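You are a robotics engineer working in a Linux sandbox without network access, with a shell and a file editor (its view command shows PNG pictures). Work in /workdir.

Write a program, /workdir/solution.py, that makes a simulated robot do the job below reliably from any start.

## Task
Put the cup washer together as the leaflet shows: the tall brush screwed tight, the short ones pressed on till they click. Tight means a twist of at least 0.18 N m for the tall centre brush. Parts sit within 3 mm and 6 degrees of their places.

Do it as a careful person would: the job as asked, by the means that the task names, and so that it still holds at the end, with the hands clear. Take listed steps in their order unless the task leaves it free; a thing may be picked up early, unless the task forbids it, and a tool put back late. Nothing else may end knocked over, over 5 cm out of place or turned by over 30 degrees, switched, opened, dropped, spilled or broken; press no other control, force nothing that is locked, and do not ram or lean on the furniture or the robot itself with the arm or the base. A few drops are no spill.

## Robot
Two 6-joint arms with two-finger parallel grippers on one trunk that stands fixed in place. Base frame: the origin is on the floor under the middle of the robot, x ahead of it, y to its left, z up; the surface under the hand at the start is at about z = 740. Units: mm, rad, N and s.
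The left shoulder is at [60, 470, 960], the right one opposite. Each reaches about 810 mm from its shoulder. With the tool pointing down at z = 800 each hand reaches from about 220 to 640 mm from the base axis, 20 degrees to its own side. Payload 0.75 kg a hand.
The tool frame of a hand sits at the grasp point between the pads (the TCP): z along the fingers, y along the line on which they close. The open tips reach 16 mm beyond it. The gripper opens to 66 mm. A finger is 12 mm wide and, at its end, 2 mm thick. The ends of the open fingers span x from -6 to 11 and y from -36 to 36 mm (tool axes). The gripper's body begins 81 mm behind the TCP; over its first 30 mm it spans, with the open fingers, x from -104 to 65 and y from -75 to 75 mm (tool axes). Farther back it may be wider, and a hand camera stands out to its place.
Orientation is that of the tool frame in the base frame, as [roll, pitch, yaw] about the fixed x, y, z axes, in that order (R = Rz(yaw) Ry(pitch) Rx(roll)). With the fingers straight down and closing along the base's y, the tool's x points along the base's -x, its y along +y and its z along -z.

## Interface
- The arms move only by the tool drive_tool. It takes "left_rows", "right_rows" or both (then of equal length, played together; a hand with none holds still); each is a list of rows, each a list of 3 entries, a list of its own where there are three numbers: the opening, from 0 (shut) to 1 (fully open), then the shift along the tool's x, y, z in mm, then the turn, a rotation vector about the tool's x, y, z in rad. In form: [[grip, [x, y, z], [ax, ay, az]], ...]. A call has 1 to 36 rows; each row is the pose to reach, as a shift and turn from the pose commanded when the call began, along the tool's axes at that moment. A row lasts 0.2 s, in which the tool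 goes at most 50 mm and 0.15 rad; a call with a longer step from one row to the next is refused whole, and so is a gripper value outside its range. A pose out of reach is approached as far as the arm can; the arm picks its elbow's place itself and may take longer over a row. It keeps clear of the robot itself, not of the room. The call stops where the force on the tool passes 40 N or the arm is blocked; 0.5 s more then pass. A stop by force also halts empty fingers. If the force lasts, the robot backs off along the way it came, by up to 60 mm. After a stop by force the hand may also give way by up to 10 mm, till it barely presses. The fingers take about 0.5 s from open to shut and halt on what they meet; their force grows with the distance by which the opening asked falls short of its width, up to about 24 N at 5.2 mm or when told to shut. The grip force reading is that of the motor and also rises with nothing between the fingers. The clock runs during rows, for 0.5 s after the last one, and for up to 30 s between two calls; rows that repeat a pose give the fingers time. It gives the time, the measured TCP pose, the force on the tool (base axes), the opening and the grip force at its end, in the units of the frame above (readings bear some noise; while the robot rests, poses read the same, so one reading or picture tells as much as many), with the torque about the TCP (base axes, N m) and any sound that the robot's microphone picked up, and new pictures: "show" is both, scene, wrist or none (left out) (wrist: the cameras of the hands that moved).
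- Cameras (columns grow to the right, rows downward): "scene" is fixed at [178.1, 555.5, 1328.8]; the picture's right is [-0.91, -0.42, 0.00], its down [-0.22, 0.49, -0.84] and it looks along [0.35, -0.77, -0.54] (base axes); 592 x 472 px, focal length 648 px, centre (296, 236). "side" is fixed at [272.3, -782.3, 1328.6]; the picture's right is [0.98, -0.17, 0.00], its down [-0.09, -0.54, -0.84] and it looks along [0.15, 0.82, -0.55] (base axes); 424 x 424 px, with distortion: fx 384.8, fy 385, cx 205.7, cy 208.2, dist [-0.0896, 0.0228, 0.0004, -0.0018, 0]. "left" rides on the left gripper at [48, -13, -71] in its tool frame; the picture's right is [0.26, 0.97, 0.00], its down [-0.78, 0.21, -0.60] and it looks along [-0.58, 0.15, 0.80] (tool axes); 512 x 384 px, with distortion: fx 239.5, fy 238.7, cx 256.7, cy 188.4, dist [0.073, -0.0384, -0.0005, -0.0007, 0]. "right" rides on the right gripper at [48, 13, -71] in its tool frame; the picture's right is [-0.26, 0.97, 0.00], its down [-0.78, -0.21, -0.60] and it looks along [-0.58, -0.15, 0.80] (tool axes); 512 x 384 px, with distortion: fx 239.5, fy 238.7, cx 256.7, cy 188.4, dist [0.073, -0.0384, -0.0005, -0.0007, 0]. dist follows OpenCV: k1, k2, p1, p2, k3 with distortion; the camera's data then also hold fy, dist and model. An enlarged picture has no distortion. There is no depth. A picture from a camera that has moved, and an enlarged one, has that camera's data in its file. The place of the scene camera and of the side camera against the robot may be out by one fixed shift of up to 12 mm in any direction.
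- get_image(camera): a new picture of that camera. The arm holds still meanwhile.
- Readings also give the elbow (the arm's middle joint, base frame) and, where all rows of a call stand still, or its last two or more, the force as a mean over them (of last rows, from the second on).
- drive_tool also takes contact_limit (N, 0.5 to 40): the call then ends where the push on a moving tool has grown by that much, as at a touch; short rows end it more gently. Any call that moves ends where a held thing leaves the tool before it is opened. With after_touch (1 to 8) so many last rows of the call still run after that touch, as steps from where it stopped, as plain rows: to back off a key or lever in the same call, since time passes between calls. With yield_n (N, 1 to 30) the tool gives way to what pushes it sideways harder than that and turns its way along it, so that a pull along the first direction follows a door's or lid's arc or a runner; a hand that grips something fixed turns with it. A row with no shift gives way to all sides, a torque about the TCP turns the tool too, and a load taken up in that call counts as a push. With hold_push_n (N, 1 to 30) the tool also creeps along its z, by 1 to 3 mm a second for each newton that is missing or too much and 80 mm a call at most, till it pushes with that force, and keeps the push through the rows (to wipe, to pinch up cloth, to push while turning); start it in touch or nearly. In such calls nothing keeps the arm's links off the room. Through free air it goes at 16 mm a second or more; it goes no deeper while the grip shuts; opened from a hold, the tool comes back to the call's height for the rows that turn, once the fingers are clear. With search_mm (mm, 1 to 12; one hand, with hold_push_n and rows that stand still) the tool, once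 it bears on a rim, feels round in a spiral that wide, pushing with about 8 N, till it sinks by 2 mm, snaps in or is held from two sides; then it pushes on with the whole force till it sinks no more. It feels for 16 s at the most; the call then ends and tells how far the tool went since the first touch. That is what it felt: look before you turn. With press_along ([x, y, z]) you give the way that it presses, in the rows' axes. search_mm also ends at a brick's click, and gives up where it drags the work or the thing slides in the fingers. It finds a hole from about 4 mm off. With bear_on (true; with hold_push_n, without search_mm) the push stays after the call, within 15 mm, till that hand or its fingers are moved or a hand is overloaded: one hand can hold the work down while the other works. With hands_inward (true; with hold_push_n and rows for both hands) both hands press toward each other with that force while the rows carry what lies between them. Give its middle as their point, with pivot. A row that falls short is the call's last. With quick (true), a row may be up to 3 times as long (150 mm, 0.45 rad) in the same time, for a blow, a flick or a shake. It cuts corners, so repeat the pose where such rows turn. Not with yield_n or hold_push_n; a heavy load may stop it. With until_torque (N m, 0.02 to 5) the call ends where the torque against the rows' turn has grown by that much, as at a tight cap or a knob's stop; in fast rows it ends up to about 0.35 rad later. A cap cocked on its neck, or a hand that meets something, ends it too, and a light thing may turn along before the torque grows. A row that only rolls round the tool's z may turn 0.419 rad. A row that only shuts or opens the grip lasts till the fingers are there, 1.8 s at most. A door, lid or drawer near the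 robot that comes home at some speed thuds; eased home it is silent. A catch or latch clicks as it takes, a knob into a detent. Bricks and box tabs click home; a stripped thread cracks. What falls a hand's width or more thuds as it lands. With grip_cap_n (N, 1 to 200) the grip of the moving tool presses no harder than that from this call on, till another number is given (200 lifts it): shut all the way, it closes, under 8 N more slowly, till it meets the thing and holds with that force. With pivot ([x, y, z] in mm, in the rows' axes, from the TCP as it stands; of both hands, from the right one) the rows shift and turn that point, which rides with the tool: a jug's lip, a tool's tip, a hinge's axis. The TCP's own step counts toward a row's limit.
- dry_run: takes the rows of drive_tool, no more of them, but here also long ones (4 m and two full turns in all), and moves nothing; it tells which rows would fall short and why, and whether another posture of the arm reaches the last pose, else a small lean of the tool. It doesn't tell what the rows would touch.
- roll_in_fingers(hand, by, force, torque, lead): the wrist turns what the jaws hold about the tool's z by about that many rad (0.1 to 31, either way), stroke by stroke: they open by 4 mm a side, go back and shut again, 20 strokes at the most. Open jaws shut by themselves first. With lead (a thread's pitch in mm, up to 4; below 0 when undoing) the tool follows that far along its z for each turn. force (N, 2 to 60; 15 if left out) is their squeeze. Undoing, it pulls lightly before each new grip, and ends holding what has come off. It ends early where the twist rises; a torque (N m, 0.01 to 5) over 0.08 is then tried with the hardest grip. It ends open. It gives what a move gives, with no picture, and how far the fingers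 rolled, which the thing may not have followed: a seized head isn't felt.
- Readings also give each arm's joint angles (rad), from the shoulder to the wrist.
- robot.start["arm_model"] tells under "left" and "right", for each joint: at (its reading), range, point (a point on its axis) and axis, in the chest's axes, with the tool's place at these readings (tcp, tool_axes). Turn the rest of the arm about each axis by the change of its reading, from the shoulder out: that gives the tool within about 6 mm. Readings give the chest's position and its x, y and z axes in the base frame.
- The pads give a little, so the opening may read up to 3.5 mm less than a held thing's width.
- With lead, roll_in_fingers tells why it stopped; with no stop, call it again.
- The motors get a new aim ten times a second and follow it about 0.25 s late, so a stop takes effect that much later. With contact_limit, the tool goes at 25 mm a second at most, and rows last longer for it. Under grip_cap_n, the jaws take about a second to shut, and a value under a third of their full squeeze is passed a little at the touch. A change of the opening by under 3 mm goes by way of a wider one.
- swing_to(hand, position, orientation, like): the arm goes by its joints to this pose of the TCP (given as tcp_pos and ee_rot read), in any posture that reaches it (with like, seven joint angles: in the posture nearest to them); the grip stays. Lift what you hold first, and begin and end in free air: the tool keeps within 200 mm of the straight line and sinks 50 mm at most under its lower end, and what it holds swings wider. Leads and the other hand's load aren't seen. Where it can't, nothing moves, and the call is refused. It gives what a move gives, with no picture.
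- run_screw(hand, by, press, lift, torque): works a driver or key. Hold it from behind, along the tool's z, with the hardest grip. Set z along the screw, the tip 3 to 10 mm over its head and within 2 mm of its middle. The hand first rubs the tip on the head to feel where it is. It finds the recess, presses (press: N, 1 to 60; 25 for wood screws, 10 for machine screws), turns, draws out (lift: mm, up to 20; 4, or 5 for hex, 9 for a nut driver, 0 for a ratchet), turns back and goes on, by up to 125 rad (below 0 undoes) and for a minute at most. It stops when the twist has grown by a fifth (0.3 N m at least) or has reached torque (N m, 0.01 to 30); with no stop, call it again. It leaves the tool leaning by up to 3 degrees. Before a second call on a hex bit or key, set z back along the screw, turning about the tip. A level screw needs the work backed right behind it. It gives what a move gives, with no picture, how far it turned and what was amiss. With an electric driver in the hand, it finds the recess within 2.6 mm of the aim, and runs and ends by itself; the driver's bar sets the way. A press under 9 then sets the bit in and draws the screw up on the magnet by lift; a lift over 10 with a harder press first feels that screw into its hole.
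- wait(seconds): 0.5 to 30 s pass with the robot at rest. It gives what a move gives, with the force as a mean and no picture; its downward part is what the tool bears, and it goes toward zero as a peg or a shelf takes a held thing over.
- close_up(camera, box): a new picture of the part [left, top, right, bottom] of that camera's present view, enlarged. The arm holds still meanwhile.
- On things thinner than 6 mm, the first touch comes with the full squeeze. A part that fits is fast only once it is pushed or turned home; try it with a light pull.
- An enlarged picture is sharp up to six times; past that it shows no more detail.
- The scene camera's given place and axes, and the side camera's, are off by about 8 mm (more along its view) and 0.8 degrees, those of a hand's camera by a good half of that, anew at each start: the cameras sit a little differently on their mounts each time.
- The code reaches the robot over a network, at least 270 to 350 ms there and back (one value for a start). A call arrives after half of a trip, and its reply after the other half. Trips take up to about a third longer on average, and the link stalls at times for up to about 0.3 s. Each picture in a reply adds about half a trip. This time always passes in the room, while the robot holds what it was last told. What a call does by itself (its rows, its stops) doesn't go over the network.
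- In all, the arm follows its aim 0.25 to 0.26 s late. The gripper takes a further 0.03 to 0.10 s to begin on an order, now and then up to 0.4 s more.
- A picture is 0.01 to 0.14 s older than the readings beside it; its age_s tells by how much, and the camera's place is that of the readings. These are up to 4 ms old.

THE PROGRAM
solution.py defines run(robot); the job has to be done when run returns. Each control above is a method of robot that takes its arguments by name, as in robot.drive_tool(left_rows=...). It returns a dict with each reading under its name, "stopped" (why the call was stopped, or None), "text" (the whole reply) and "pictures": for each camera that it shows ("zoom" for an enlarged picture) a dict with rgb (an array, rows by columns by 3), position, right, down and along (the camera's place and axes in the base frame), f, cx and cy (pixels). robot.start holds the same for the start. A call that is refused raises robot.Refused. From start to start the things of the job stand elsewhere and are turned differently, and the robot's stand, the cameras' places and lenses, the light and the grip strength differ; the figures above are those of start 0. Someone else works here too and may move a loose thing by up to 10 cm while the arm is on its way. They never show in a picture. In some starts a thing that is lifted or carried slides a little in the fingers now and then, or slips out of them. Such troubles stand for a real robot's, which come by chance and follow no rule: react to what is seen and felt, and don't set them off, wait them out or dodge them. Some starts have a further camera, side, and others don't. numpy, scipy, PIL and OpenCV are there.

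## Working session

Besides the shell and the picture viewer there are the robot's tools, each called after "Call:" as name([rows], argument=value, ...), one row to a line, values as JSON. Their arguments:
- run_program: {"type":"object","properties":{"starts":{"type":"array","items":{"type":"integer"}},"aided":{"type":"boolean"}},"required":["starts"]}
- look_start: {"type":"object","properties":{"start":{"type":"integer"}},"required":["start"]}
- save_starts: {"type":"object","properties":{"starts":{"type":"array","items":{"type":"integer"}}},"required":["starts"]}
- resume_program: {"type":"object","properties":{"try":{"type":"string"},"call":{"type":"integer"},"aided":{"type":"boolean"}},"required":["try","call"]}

Start 0 reads:
t: 0.0
left_tcp_pos: [327.0, 135.9, 1041.1]
left_ee_rot: [3.131, -0.009, 3.14]
left_force: [0.2, -0.1, 0.3]
left_wrist_torque: [0.0, 0.0, 0.0]
left_width: 66.0
left_finger_force: 0.1
left_joint angles: [0.897, 0.246, 0.0, 1.311, 0.0, 1.599, 0.895]
left_elbow: [143.3, 369.2, 1237.7]
right_tcp_pos: [263.4, -121.2, 1074.3]
right_ee_rot: [-3.133, -0.007, -3.14]
right_force: [-0.3, 0.3, 0.0]
right_wrist_torque: [-0.01, 0.04, 0.01]
right_width: 65.8
right_finger_force: 0.1
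right_joint angles: [1.042, 0.162, 0.0, 1.316, 0.002, 1.676, 1.04]
right_elbow: [114.8, -376.4, 1246.9]
chest position: [0.0, 0.0, 959.9]
chest axes: [[1.0, 0.0, 0.0], [0.0, 1.0, 0.0], [0.0, 0.0, 1.0]]
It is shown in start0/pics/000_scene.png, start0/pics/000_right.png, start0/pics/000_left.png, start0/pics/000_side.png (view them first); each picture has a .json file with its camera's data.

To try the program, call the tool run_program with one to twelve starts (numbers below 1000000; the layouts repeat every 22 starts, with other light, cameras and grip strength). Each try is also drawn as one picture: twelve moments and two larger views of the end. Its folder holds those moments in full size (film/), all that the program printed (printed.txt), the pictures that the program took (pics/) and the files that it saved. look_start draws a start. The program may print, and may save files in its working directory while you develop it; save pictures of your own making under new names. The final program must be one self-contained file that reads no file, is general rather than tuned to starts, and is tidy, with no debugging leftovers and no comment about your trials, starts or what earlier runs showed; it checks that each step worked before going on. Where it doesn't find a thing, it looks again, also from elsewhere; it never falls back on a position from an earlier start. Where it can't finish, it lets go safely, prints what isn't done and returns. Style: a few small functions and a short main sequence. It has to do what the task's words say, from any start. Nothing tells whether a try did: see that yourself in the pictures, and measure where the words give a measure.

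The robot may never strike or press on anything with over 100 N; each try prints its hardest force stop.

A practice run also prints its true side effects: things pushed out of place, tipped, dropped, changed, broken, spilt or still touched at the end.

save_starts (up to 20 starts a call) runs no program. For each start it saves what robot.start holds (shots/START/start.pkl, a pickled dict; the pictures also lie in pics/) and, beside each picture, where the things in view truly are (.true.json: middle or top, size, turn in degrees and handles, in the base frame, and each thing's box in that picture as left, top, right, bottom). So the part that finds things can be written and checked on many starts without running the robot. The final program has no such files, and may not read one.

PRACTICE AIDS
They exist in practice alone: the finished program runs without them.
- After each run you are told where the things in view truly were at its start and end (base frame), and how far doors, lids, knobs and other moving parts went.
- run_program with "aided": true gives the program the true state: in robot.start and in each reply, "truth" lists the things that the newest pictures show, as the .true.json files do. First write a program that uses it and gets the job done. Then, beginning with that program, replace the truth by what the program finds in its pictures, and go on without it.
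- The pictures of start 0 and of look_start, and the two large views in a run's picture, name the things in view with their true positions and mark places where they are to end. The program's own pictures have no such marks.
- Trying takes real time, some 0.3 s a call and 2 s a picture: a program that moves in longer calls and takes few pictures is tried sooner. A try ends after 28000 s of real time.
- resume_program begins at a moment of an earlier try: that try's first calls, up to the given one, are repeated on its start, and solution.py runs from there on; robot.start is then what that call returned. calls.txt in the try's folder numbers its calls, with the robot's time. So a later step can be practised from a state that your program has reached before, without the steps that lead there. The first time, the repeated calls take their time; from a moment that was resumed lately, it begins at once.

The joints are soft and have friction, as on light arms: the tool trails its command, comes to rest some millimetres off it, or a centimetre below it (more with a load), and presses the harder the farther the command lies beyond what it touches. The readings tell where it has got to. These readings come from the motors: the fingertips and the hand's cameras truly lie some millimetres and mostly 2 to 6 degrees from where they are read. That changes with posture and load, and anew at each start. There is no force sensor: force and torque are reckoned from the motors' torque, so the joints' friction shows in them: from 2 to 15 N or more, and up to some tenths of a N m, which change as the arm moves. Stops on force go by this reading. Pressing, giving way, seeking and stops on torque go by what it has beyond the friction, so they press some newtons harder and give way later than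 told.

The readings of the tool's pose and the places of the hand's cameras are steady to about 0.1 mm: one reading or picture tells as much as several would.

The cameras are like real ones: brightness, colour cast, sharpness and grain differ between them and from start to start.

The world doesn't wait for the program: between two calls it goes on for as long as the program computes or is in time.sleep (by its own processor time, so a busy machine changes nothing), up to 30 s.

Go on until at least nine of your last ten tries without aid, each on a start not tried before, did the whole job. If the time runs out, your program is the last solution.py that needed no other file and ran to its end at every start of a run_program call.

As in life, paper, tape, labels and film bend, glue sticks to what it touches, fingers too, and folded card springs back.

```bash
cd /workdir; ls -laR . | head -50; cat start0/pics/*.json; nproc; free -g
```

```text
.:
total 16
drwxr-xr-x  4 agent agent 4096 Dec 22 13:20 .
drwxr-xr-x 22 root  root  4096 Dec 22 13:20 ..
drwxr-xr-x  2 agent agent 4096 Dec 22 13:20 pics
drwxr-xr-x  3 agent agent 4096 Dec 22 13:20 start0

./pics:
total 8
drwxr-xr-x 2 agent agent 4096 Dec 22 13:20 .
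drwxr-xr-x 4 agent agent 4096 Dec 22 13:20 ..

./start0:
total 12
drwxr-xr-x 3 agent agent 4096 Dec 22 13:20 .
drwxr-xr-x 4 agent agent 4096 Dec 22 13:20 ..
drwxr-xr-x 2 agent agent 4096 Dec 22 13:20 pics

./start0/pics:
total 1236
drwxr-xr-x 2 agent agent   4096 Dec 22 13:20 .
drwxr-xr-x 3 agent agent   4096 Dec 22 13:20 ..
-rw-r--r-- 1 agent agent    274 Jan  1  1970 000_left.json
-rw-r--r-- 1 agent agent 255916 Jan  1  1970 000_left.png
-rw-r--r-- 1 agent agent    278 Jan  1  1970 000_right.json
-rw-r--r-- 1 agent agent 277478 Jan  1  1970 000_right.png
-rw-r--r-- 1 agent agent    195 Jan  1  1970 000_scene.json
-rw-r--r-- 1 agent agent 447762 Jan  1  1970 000_scene.png
-rw-r--r-- 1 agent agent    276 Jan  1  1970 000_side.json
-rw-r--r-- 1 agent agent 252086 Jan  1  1970 000_side.png
{"position": [279.6, 121.9, 1112.3], "right": [-0.2565, 0.9665, 0.014], "down": [0.7809, 0.1987, 0.5922], "along": [0.5695, 0.1628, -0.8057], "f": 239.5, "cx": 256.7, "cy": 188.4, "fy": 238.7, "dist": [0.073, -0.0384, -0.0005, -0.0007, 0], "model": "radial", "age_s": 0.089}{"position": [216.1, -108.3, 1144.5], "right": [0.2527, 0.9675, -0.0106], "down": [0.7812, -0.1976, 0.5923], "along": [0.5709, -0.1579, -0.8057], "f": 239.5, "cx": 256.7, "cy": 188.4, "fy": 238.7, "dist": [0.073, -0.0384, -0.0005, -0.0007, 0], "model": "radial", "age_s": 0.096}{"position": [178.1, 555.5, 1328.8], "right": [-0.909, -0.4169, 0.0], "down": [-0.224, 0.4885, -0.8433], "along": [0.3516, -0.7666, -0.5374], "f": 648.4, "cx": 296.0, "cy": 236.0, "age_s": 0.085}{"position": [272.3, -782.3, 1328.6], "right": [0.9849, -0.1732, 0.0], "down": [-0.0947, -0.5382, -0.8375], "along": [0.1451, 0.8248, -0.5464], "f": 384.8, "cx": 205.7, "cy": 208.2, "fy": 385.0, "dist": [-0.0896, 0.0228, 0.0004, -0.0018, 0], "model": "radial",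 "age_s": 0.075}2
               total        used        free      shared  buff/cache   available
Mem:               3           0           3           0           0           3
Swap:              0           0           0
```

View /workdir/start0/pics/000_scene.png

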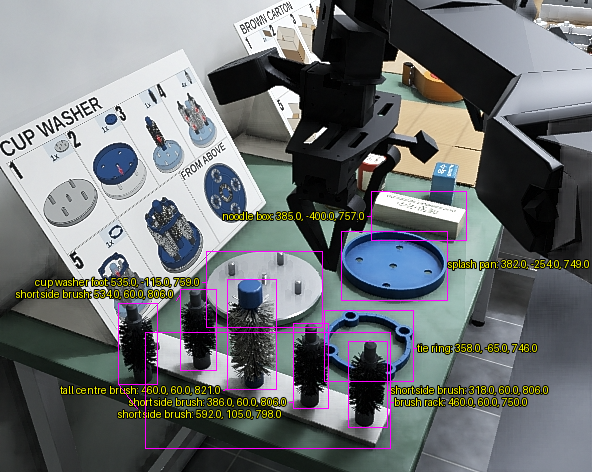

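View /workdir/start0/pics/000_right.png

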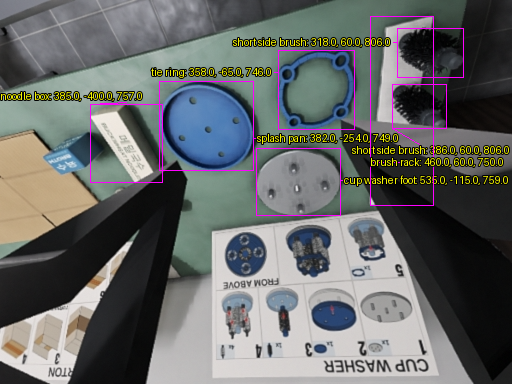

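View /workdir/start0/pics/000_left.png

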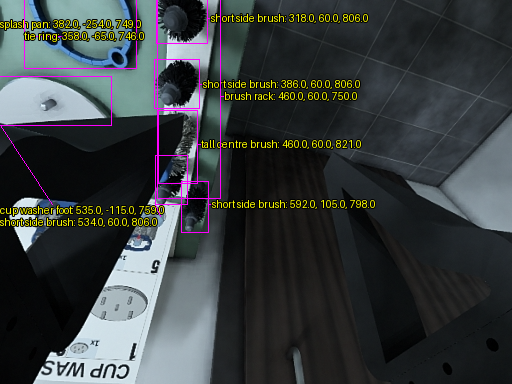

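View /workdir/start0/pics/000_side.png

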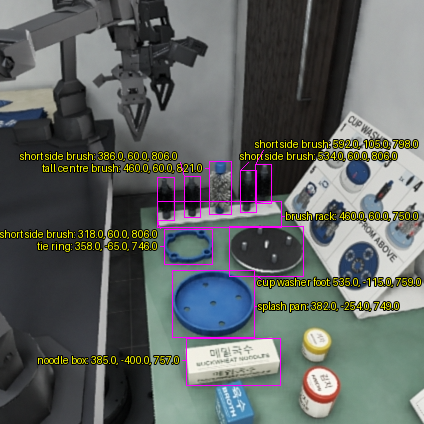

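Call:
save_starts(starts=[0,1,2,3,4,5,6,7,8,9,10,11,12,13,14,15,16,17,18,19])

```text
shots/0: start.pkl, pics/000_scene.true.json, pics/000_right.true.json, pics/000_left.true.json, pics/000_side.true.json
shots/1: start.pkl, pics/000_scene.true.json, pics/000_right.true.json, pics/000_left.true.json, pics/000_side.true.json
shots/2: start.pkl, pics/000_scene.true.json, pics/000_right.true.json, pics/000_left.true.json, pics/000_side.true.json
shots/3: start.pkl, pics/000_scene.true.json, pics/000_right.true.json, pics/000_left.true.json, pics/000_side.true.json
shots/4: start.pkl, pics/000_scene.true.json, pics/000_right.true.json, pics/000_left.true.json, pics/000_side.true.json
shots/5: start.pkl, pics/000_scene.true.json, pics/000_right.true.json, pics/000_left.true.json, pics/000_side.true.json
shots/6: start.pkl, pics/000_scene.true.json, pics/000_right.true.json, pics/000_left.true.json, pics/000_side.true.json
shots/7: start.pkl, pics/000_scene.true.json, pics/000_right.true.json, pics/000_left.true.json, pics/000_side.true.json
shots/8: start.pkl, pics/000_scene.true.json, pics/000_right.true.json, pics/000_left.true.json, pics/000_side.true.json
shots/9: start.pkl, pics/000_scene.true.json, pics/000_right.true.json, pics/000_left.true.json, pics/000_side.true.json
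shots/10: start.pkl, pics/000_scene.true.json, pics/000_right.true.json, pics/000_left.true.json, pics/000_side.true.json
shots/11: start.pkl, pics/000_scene.true.json, pics/000_right.true.json, pics/000_left.true.json, pics/000_side.true.json
shots/12: start.pkl, pics/000_scene.true.json, pics/000_right.true.json, pics/000_left.true.json, pics/000_side.true.json
shots/13: start.pkl, pics/000_scene.true.json, pics/000_right.true.json, pics/000_left.true.json, pics/000_side.true.json
shots/14: start.pkl, pics/000_scene.true.json, pics/000_right.true.json, pics/000_left.true.json, pics/000_side.true.json
shots/15: start.pkl, pics/000_scene.true.json, pics/000_right.true.json, pics/000_left.true.json, pics/000_side.true.json
shots/16: start.pkl, pics/000_scene.true.json, pics/000_right.true.json, pics/000_left.true.json, pics/000_side.true.json
shots/17: start.pkl, pics/000_scene.true.json, pics/000_right.true.json, pics/000_left.true.json, pics/000_side.true.json
shots/18: start.pkl, pics/000_scene.true.json, pics/000_right.true.json, pics/000_left.true.json, pics/000_side.true.json
shots/19: start.pkl, pics/000_scene.true.json, pics/000_right.true.json, pics/000_left.true.json, pics/000_side.true.json
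```

```bash
cd /workdir; cat > solution.py <<'EOF'
import pickle
def run(robot):
    print({k:(v if k not in('pictures',) else list(v)) for k,v in robot.start.items()})
    for box in ([0,40,280,320],[0,130,100,240],[70,100,160,200],[130,60,230,190],[60,210,150,300],[130,190,220,280],[180,140,270,230],[200,240,330,340],[310,290,430,400],[330,210,460,320],[100,260,290,410],[270,300,410,450]):
        r=robot.close_up(camera="scene",box=box)
    print(r['text'])
    print({k:v for k,v in r['pictures']['zoom'].items() if k!='rgb'})
    for box in ([140,150,280,230],[220,210,310,290],[160,220,240,280],[165,260,260,345]):
        r=robot.close_up(camera="side",box=box)
EOF
```

```text
(no output)
```

Call:
run_program(starts=[0], aided=true)

```text
start 0: the program ran to its end; ended at 8 s after 16 calls; force stops 0; side effects: none; picture: runs/002_start0/film.png
truly, at the start (base frame, mm): cup washer foot middle [535.0, -115.0, 759.0], turned -90.0 degrees; splash pan middle [382.0, -254.0, 749.0], turned -83.0 degrees; tie ring middle [358.0, -65.0, 746.0], turned -45.0 degrees; tall centre brush middle [460.0, 60.0, 821.0], turned 90.0 degrees; short side brush middle [318.0, 60.0, 806.0], turned 90.0 degrees; short side brush middle [386.0, 60.0, 806.0], turned 90.0 degrees; short side brush middle [534.0, 60.0, 806.0], turned 90.0 degrees; short side brush middle [592.0, 105.0, 798.0], turned 3.0 degrees; brush rack middle [460.0, 60.0, 750.0], turned -90.0 degrees; noodle box middle [385.0, -400.0, 757.0], turned -2.0 degrees
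truly, at the end (base frame, mm): cup washer foot middle [535.0, -115.0, 759.0], turned -90.0 degrees; splash pan middle [382.0, -254.0, 749.0], turned -83.0 degrees; tie ring middle [358.0, -65.0, 746.0], turned -45.0 degrees; tall centre brush middle [460.0, 60.0, 821.0], turned 90.0 degrees; short side brush middle [318.0, 60.0, 806.0], turned 90.0 degrees; short side brush middle [386.0, 60.0, 806.0], turned 90.0 degrees; short side brush middle [534.0, 60.0, 806.0], turned 90.0 degrees; short side brush middle [592.0, 105.0, 798.0], turned 3.0 degrees; brush rack middle [460.0, 60.0, 750.0], turned -90.0 degrees; noodle box middle [385.0, -400.0, 757.0], turned -2.0 degrees
806.0], 'size': [39.0, 38.0, 116.0], 'yaw': 90.0, 'tilt': 0, 'foot_top_z': [748.0, 864.0]}, {'name': 'short side brush', 'centre': [534.0, 60.0, 806.0], 'size': [39.0, 38.0, 116.0], 'yaw': 90.0, 'tilt': 0, 'foot_top_z': [748.0, 864.0]}, {'name': 'short side brush', 'centre': [592.0, 105.0, 798.0], 'size': [39.0, 38.0, 116.0], 'yaw': 3.0, 'tilt': 0, 'foot_top_z': [740.0, 856.0]}, {'name': 'brush rack', 'centre': [460.0, 60.0, 750.0], 'size': [56.0, 330.0, 21.0], 'yaw': -90.0, 'tilt': 0, 'foot_top_z': [740.0, 761.0]}, {'name': 'noodle box', 'centre': [385.0, -400.0, 757.0], 'size': [150.0, 48.0, 34.0], 'yaw': -2.0, 'tilt': 0, 'foot_top_z': [740.0, 774.0]}], 'pictures': ['scene', 'right', 'left', 'side'], 'arm_model': {'left': {'at': [0.8964, 0.24574, 0.0, 1.31074, 0.0, 1.59942, 0.89466], 'range': [[-3.05433, 3.05433], [-1.81514, 1.22173], [0.0, 0.0], [0.03491, 3.10669], [-3.05433, 3.05433], [-1.8326, 2.19911], [-3.05433, 3.05433]], 'point': [[60.0, 470.0, -48.0], [60.0, 470.0, 0.0], [60.0, 470.0, 0.0], [141.6, 367.9, 276.5], [266.5, 211.7, 279.3], [328.9, 133.5, 280.8], [328.0, 134.7, 176.0]], 'axis':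 [[0.0, 0.0, -1.0], [0.7811, 0.6244, 0.0], [0.0, 0.0, 0.0], [0.7811, 0.6244, 0.0], [-0.6243, 0.7811, -0.0142], [0.7811, 0.6244, 0.0], [0.009, -0.0113, 0.9999]], 'slides': [False, False, False, False, False, False, False], 'tcp': [327.2, 135.8, 81.0], 'tool_axes': [[-1.0, 0.0011, 0.0082], [0.0012, 0.9999, 0.0113], [-0.0082, 0.0113, -0.9999]]}, 'right': {'at': [1.04196, 0.16266, 0.0, 1.31563, 0.00209, 1.67569, 1.04022], 'range': [[-3.05433, 3.05433], [-1.81514, 1.22173], [0.0, 0.0], [0.03491, 3.10669], [-3.05433, 3.05433], [-1.8326, 2.19911], [-3.05433, 3.05433]], 'point': [[60.0, -470.0, -48.1], [60.0, -470.0, 0.0], [60.0, -470.0, 0.0], [114.2, -377.3, 286.4], [214.6, -205.4, 304.9], [264.8, -119.4, 314.1], [264.0, -120.4, 209.4]], 'axis': [[0.0, 0.0, 1.0], [-0.8634, 0.5045, 0.0], [0.0, 0.0, 0.0], [-0.8634, 0.5045, 0.0], [0.5023, 0.8597, 0.0924], [-0.8635, 0.5043, 0.0021], [-0.008, -0.0096, -0.9999]], 'slides': [False, False, False, False, False, False, False], 'tcp': [263.3, -121.3, 114.4], 'tool_axes': [[-1.0, -0.0013, 0.0072], [-0.0013, 1.0, -0.0096], [-0.0072, -0.0096, -0.9999]]}}}
3.15 times; it has an f, cx and cy of its own
{'position': array([ 178.1,  555.5, 1328.8]), 'right': array([-0.909 , -0.4169,  0.    ]), 'down': array([-0.224 ,  0.4885, -0.8433]), 'along': array([ 0.3516, -0.7666, -0.5374]), 'f': 2040.3, 'cx': 157.5, 'cy': -201.4, 'age_s': 0.101}
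```

```bash
cd /workdir; ls runs/*/ runs/*/pics; cat runs/002_start0/printed.txt | head -c 3500; cat runs/002_start0/calls.txt; cat shots/0/pics/000_scene.true.json; python -c "
import cv2,glob
for f in sorted(glob.glob('runs/002_start0/pics/*.png')): print(f,cv2.imread(f).shape)
import scipy,numpy,sys; print(cv2.__version__,scipy.__version__,numpy.__version__,sys.version)"; pip list 2>/dev/null; which gcc g++
```

```text
runs/002_start0/:
calls.txt
film
film.png
pics
printed.txt
solution.py

runs/002_start0/pics:
000_left.json
000_left.png
000_right.json
000_right.png
000_scene.json
000_scene.png
000_side.json
000_side.png
001_zoom.json
001_zoom.png
002_zoom.json
002_zoom.png
003_zoom.json
003_zoom.png
004_zoom.json
004_zoom.png
005_zoom.json
005_zoom.png
006_zoom.json
006_zoom.png
007_zoom.json
007_zoom.png
008_zoom.json
008_zoom.png
009_zoom.json
009_zoom.png
010_zoom.json
010_zoom.png
011_zoom.json
011_zoom.png
013_zoom.json
013_zoom.png
014_zoom.json
014_zoom.png
015_zoom.json
015_zoom.png
016_zoom.json
016_zoom.png
017_zoom.json
017_zoom.png
{'stopped': None, 'text': 't: 0.0\nleft_tcp_pos: [327.0, 135.9, 1041.1]\nleft_ee_rot: [3.131, -0.009, 3.14]\nleft_force: [0.2, -0.1, 0.3]\nleft_wrist_torque: [0.0, 0.0, 0.0]\nleft_width: 66.0\nleft_finger_force: 0.1\nleft_joint angles: [0.897, 0.246, 0.0, 1.311, 0.0, 1.599, 0.895]\nleft_elbow: [143.3, 369.2, 1237.7]\nright_tcp_pos: [263.4, -121.2, 1074.3]\nright_ee_rot: [-3.133, -0.007, -3.14]\nright_force: [-0.3, 0.3, 0.0]\nright_wrist_torque: [-0.01, 0.04, 0.01]\nright_width: 65.8\nright_finger_force: 0.1\nright_joint angles: [1.042, 0.162, 0.0, 1.316, 0.002, 1.676, 1.04]\nright_elbow: [114.8, -376.4, 1246.9]\nchest position: [0.0, 0.0, 959.9]\nchest axes: [[1.0, 0.0, 0.0], [0.0, 1.0, 0.0], [0.0, 0.0, 1.0]]', 't': 0.0, 'left_tcp_pos':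 [327.0, 135.9, 1041.1], 'left_ee_rot': [3.131, -0.009, 3.14], 'left_force': [0.2, -0.1, 0.3], 'left_wrist_torque': [0.0, 0.0, 0.0], 'left_width': 66.0, 'left_finger_force': 0.1, 'left_joint angles': [0.897, 0.246, 0.0, 1.311, 0.0, 1.599, 0.895], 'left_elbow': [143.3, 369.2, 1237.7], 'right_tcp_pos': [263.4, -121.2, 1074.3], 'right_ee_rot': [-3.133, -0.007, -3.14], 'right_force': [-0.3, 0.3, 0.0], 'right_wrist_torque': [-0.01, 0.04, 0.01], 'right_width': 65.8, 'right_finger_force': 0.1, 'right_joint angles': [1.042, 0.162, 0.0, 1.316, 0.002, 1.676, 1.04], 'right_elbow': [114.8, -376.4, 1246.9], 'chest position': [0.0, 0.0, 959.9], 'chest axes': [[1.0, 0.0, 0.0], [0.0, 1.0, 0.0], [0.0, 0.0, 1.0]], 'truth': [{'name': 'cup washer foot', 'centre': [535.0, -115.0, 759.0], 'size': [170.0, 170.0, 37.0], 'yaw': -90.0, 'tilt': 0, 'foot_top_z': [740.0, 777.0]}, {'name': 'splash pan', 'centre': [382.0, -254.0, 749.0], 'size': [160.0, 160.0, 18.0], 'yaw': -83.0, 'tilt': 0, 'foot_top_z': [740.0, 758.0]}, {'name': 'tie ring', 'centre': [358.0, -65.0, 746.0], 'size': [131.0, 130.0, 12.0], 'yaw': -45.0, 'tilt': 0, 'foot_top_z': [740.0, 752.0]}, {'name': 'tall centre brush', 'centre': [460.0, 60.0, 821.0], 'size': [53.0, 52.0, 147.0], 'yaw': 90.0, 'tilt': 0, 'foot_top_z': [748.0, 895.0]}, {'name': 'short side brush', 'centre': [318.0, 60.0, 806.0], 'size': [39.0, 38.0, 116.0], 'yaw': 90.0, 'tilt': 0, 'foot_top_z': [748.0, 864.0]}, {'name': 'short side brush', 'centre': [386.0, 60.0, 806.0], 'size': [39.0, 38.0, 116.0], 'yaw': 90.0, 'tilt': 0, 'foot_top_z': [748.0, 864.0]}, {'name': 'short side brush', 'centre': [534.0, 60.0, 806.0], 'size': [39.0, 38.0, 116.0], 'yaw': 90.0, 'tilt': 0, 'foot_top_z': [748.0, 864.0]}, {'name': 'short side brush', 'centre': [592.0, 105.0, 798.0], 'size': [39.0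, 38.0, 116.0], 'yaw': 3.0, 'tilt': 0, 'foot_top_z': [740.0, 856.0]}, {'name': 'brush rack', 'centre': [460.0, 60.0, 750.0], 'size': [56.0, 330.0, 21.0], 'yaw': -90.0, 'tilt': 0, 'foot_top_z': [740.0, 761.0]}, {'name': 'noodle box', 'centre': [385.0, -400.0, 757.0], 'size': [150.0, 48.0, 34.0], 'yaw': -2.0, 'tilt': 0, 'foot_top_z': [740.0, 774.0]}], 'pictures': ['scene', 'right', 'left', 'side'], 'arm_model': {'left': {'at': [0.8964, 0.24574, 0.0, 1.31074, 0.0, 1.59942, 0.89466], 'range': [[-3.05433, 3.05433], [-1.81514, 1.22173], [0.0, 0.0], [0.03491, 3.10669], [-3.05433, 3.05433], [-1.8326, 2.19911], [-3.05433, 3.05433]], 'point': [[60.0, 470.0, -48.0], [60.0, 470.0, 0.0], [60.0, 470.0, 0.0], [141.6, 367.9, 276.5], [266.5, 211.7, 279.3], [328.9, 133.5, 280.8], [328.0, 134.7, 176.0]], 'axis': [[0.0, 0.0, -1.0], [0.7811, 0.6244, 0.0], [0.0, 0.0, 0.0], [0.7811, 0.6244, 0.0], [-0.6243, 0.7811, -0.0142], [0.7811, 0.6244, 0.0], [0.009, -0.011 0.3 s close_up
2 0.7 s close_up
3 1.3 s close_up
4 1.8 s close_up
5 2.3 s close_up
6 2.8 s close_up
7 3.3 s close_up
8 3.8 s close_up
9 4.3 s close_up
10 4.8 s close_up
11 5.3 s close_up
12 5.8 s close_up
13 6.3 s close_up
14 6.8 s close_up
15 7.4 s close_up
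16 7.9 s close_up
{"time_s": 0.0, "things": [{"name": "cup washer foot", "centre": [535.0, -115.0, 759.0], "size": [170.0, 170.0, 37.0], "yaw": -90.0, "tilt": 0, "foot_top_z": [740.0, 777.0], "box": [206, 251, 322, 327]}, {"name": "splash pan", "centre": [382.0, -254.0, 749.0], "size": [160.0, 160.0, 18.0], "yaw": -83.0, "tilt": 0, "foot_top_z": [740.0, 758.0], "box": [341, 231, 447, 300]}, {"name": "tie ring", "centre": [358.0, -65.0, 746.0], "size": [131.0, 130.0, 12.0], "yaw": -45.0, "tilt": 0, "foot_top_z": [740.0, 752.0], "box": [324, 310, 413, 381]}, {"name": "tall centre brush", "centre": [460.0, 60.0, 821.0], "size": [53.0, 52.0, 147.0], "yaw": 90.0, "tilt": 0, "foot_top_z": [748.0, 895.0], "box": [227, 279, 276, 389]}, {"name": "short side brush", "centre": [318.0, 60.0, 806.0], "size": [39.0, 38.0, 116.0], "yaw": 90.0, "tilt": 0, "foot_top_z": [748.0, 864.0], "box": [348, 341, 387, 427]}, {"name": "short side brush", "centre": [386.0, 60.0, 806.0], "size": [39.0, 38.0, 116.0], "yaw": 90.0, "tilt": 0, "foot_top_z": [748.0, 864.0], "box": [293, 323, 328, 408]}, {"name": "short side brush", "centre": [534.0, 60.0, 806.0], "size": [39.0, 38.0, 116.0], "yaw": 90.0, "tilt": 0, "foot_top_z": [748.0, 864.0], "box": [180, 289, 216, 370]}, {"name": "short side brush", "centre": [592.0, 105.0, 798.0], "size": [39.0, 38.0, 116.0], "yaw": 3.0, "tilt": 0, "foot_top_z": [740.0, 856.0], "box": [118, 303, 157, 384]}, {"name": "brush rack", "centre": [460.0, 60.0, 750.0], "size": [56.0, 330.0, 21.0], "yaw": -90.0, "tilt": 0, "foot_top_z": [740.0, 761.0], "box": [145, 332, 390, 448]}, {"name": "noodle box", "centre": [385.0, -400.0, 757.0], "size": [150.0, 48.0, 34.0], "yaw": -2.0, "tilt": 0, "foot_top_z": [740.0, 774.0], "box": [371, 191, 466, 240]}]}runs/002_start0/pics/000_left.png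 (384, 512, 3)
runs/002_start0/pics/000_right.png (384, 512, 3)
runs/002_start0/pics/000_scene.png (472, 592, 3)
runs/002_start0/pics/000_side.png (424, 424, 3)
runs/002_start0/pics/001_zoom.png (472, 592, 3)
runs/002_start0/pics/002_zoom.png (472, 592, 3)
runs/002_start0/pics/003_zoom.png (472, 592, 3)
runs/002_start0/pics/004_zoom.png (472, 592, 3)
runs/002_start0/pics/005_zoom.png (472, 592, 3)
runs/002_start0/pics/006_zoom.png (472, 592, 3)
runs/002_start0/pics/007_zoom.png (472, 592, 3)
runs/002_start0/pics/008_zoom.png (472, 592, 3)
runs/002_start0/pics/009_zoom.png (472, 592, 3)
runs/002_start0/pics/010_zoom.png (472, 592, 3)
runs/002_start0/pics/011_zoom.png (472, 592, 3)
runs/002_start0/pics/013_zoom.png (472, 592, 3)
runs/002_start0/pics/014_zoom.png (424, 424, 3)
runs/002_start0/pics/015_zoom.png (424, 424, 3)
runs/002_start0/pics/016_zoom.png (424, 424, 3)
runs/002_start0/pics/017_zoom.png (424, 424, 3)
4.12.0 1.16.1 2.3.5 3.13.15 (main, Aug  5 2026, 12:25:43) [GCC 15.3.0]which: no gcc in (/usr/local/sbin:/usr/local/bin:/usr/sbin:/usr/bin:/sbin:/bin)
which: no g++ in (/usr/local/sbin:/usr/local/bin:/usr/sbin:/usr/bin:/sbin:/bin)
```

View /workdir/runs/002_start0/film.png

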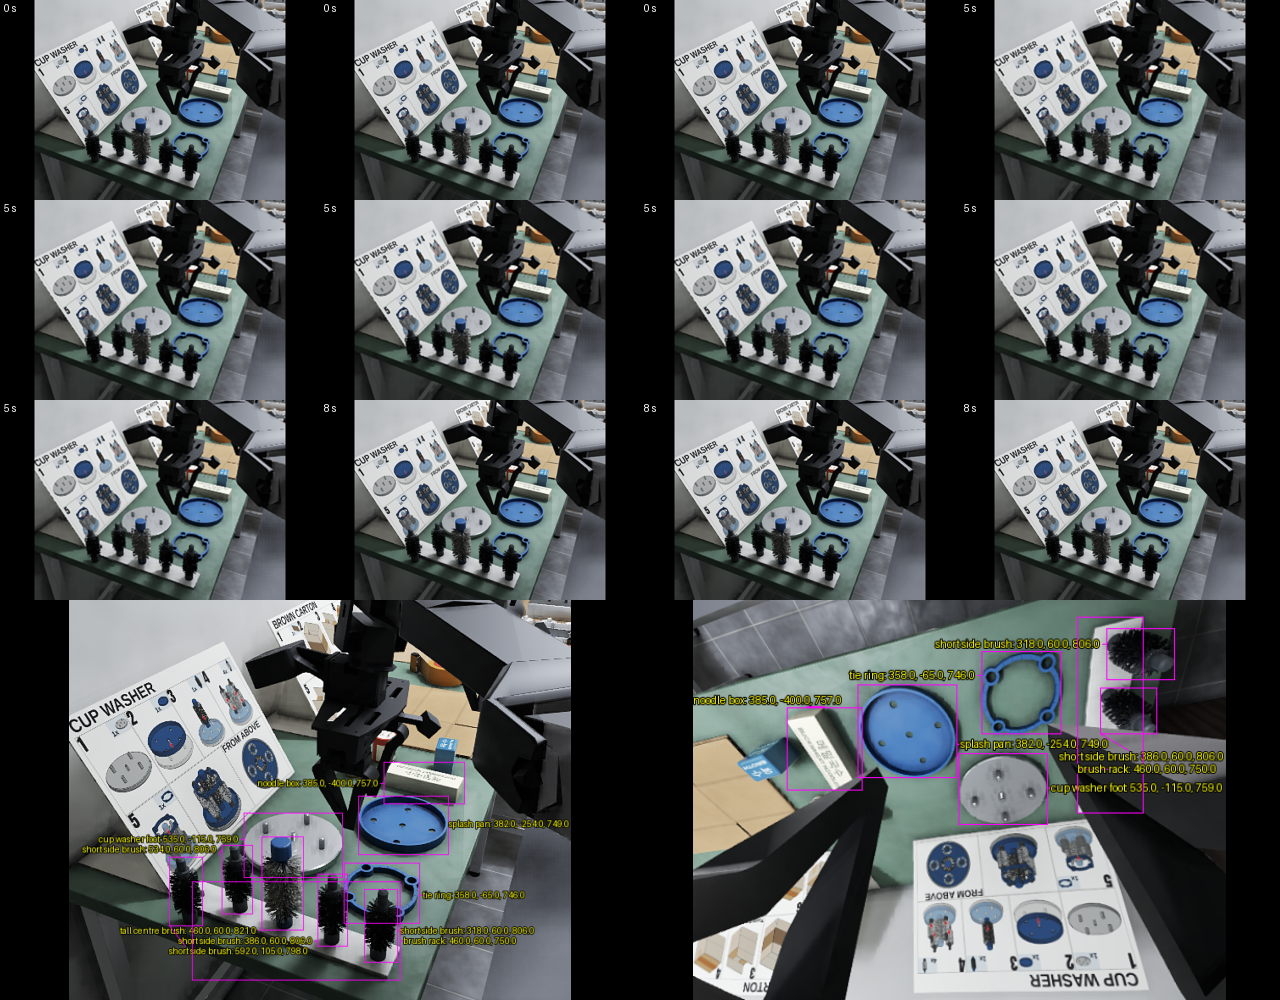

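```bash
cd /workdir; mkdir -p tools tmp; cat > tools/mont.py <<'EOF'
import cv2,sys,numpy as np
def mont(files,out,cols=3,h=None,label=True):
    ims=[cv2.imread(f) if isinstance(f,str) else f for f in files]
    if h: ims=[cv2.resize(i,(int(i.shape[1]*h/i.shape[0]),h),interpolation=cv2.INTER_AREA if h<i.shape[0] else cv2.INTER_CUBIC) for i in ims]
    H=max(i.shape[0] for i in ims);W=max(i.shape[1] for i in ims)
    rows=(len(ims)+cols-1)//cols
    M=np.zeros((rows*H,cols*W,3),np.uint8)
    for k,i in enumerate(ims):
        y,x=k//cols*H,k%cols*W
        M[y:y+i.shape[0],x:x+i.shape[1]]=i
        if label and isinstance(files[k],str):
            t='/'.join(files[k].split('/')[-3:]).replace('/pics','')
            cv2.putText(M,t,(x+3,y+12),0,0.4,(0,255,255),1)
    cv2.imwrite(out,M)
if __name__=='__main__':
    out=sys.argv[1];cols=int(sys.argv[2]);h=int(sys.argv[3])
    mont(sys.argv[4:],out,cols,h or None)
EOF
P=runs/002_start0/pics; python tools/mont.py tmp/a.png 3 0 $P/00[2-7]_zoom.png;  python tools/mont.py tmp/b.png 3 0 $P/00[89]_zoom.png $P/01*_zoom.png
```

```text
(no output)
```

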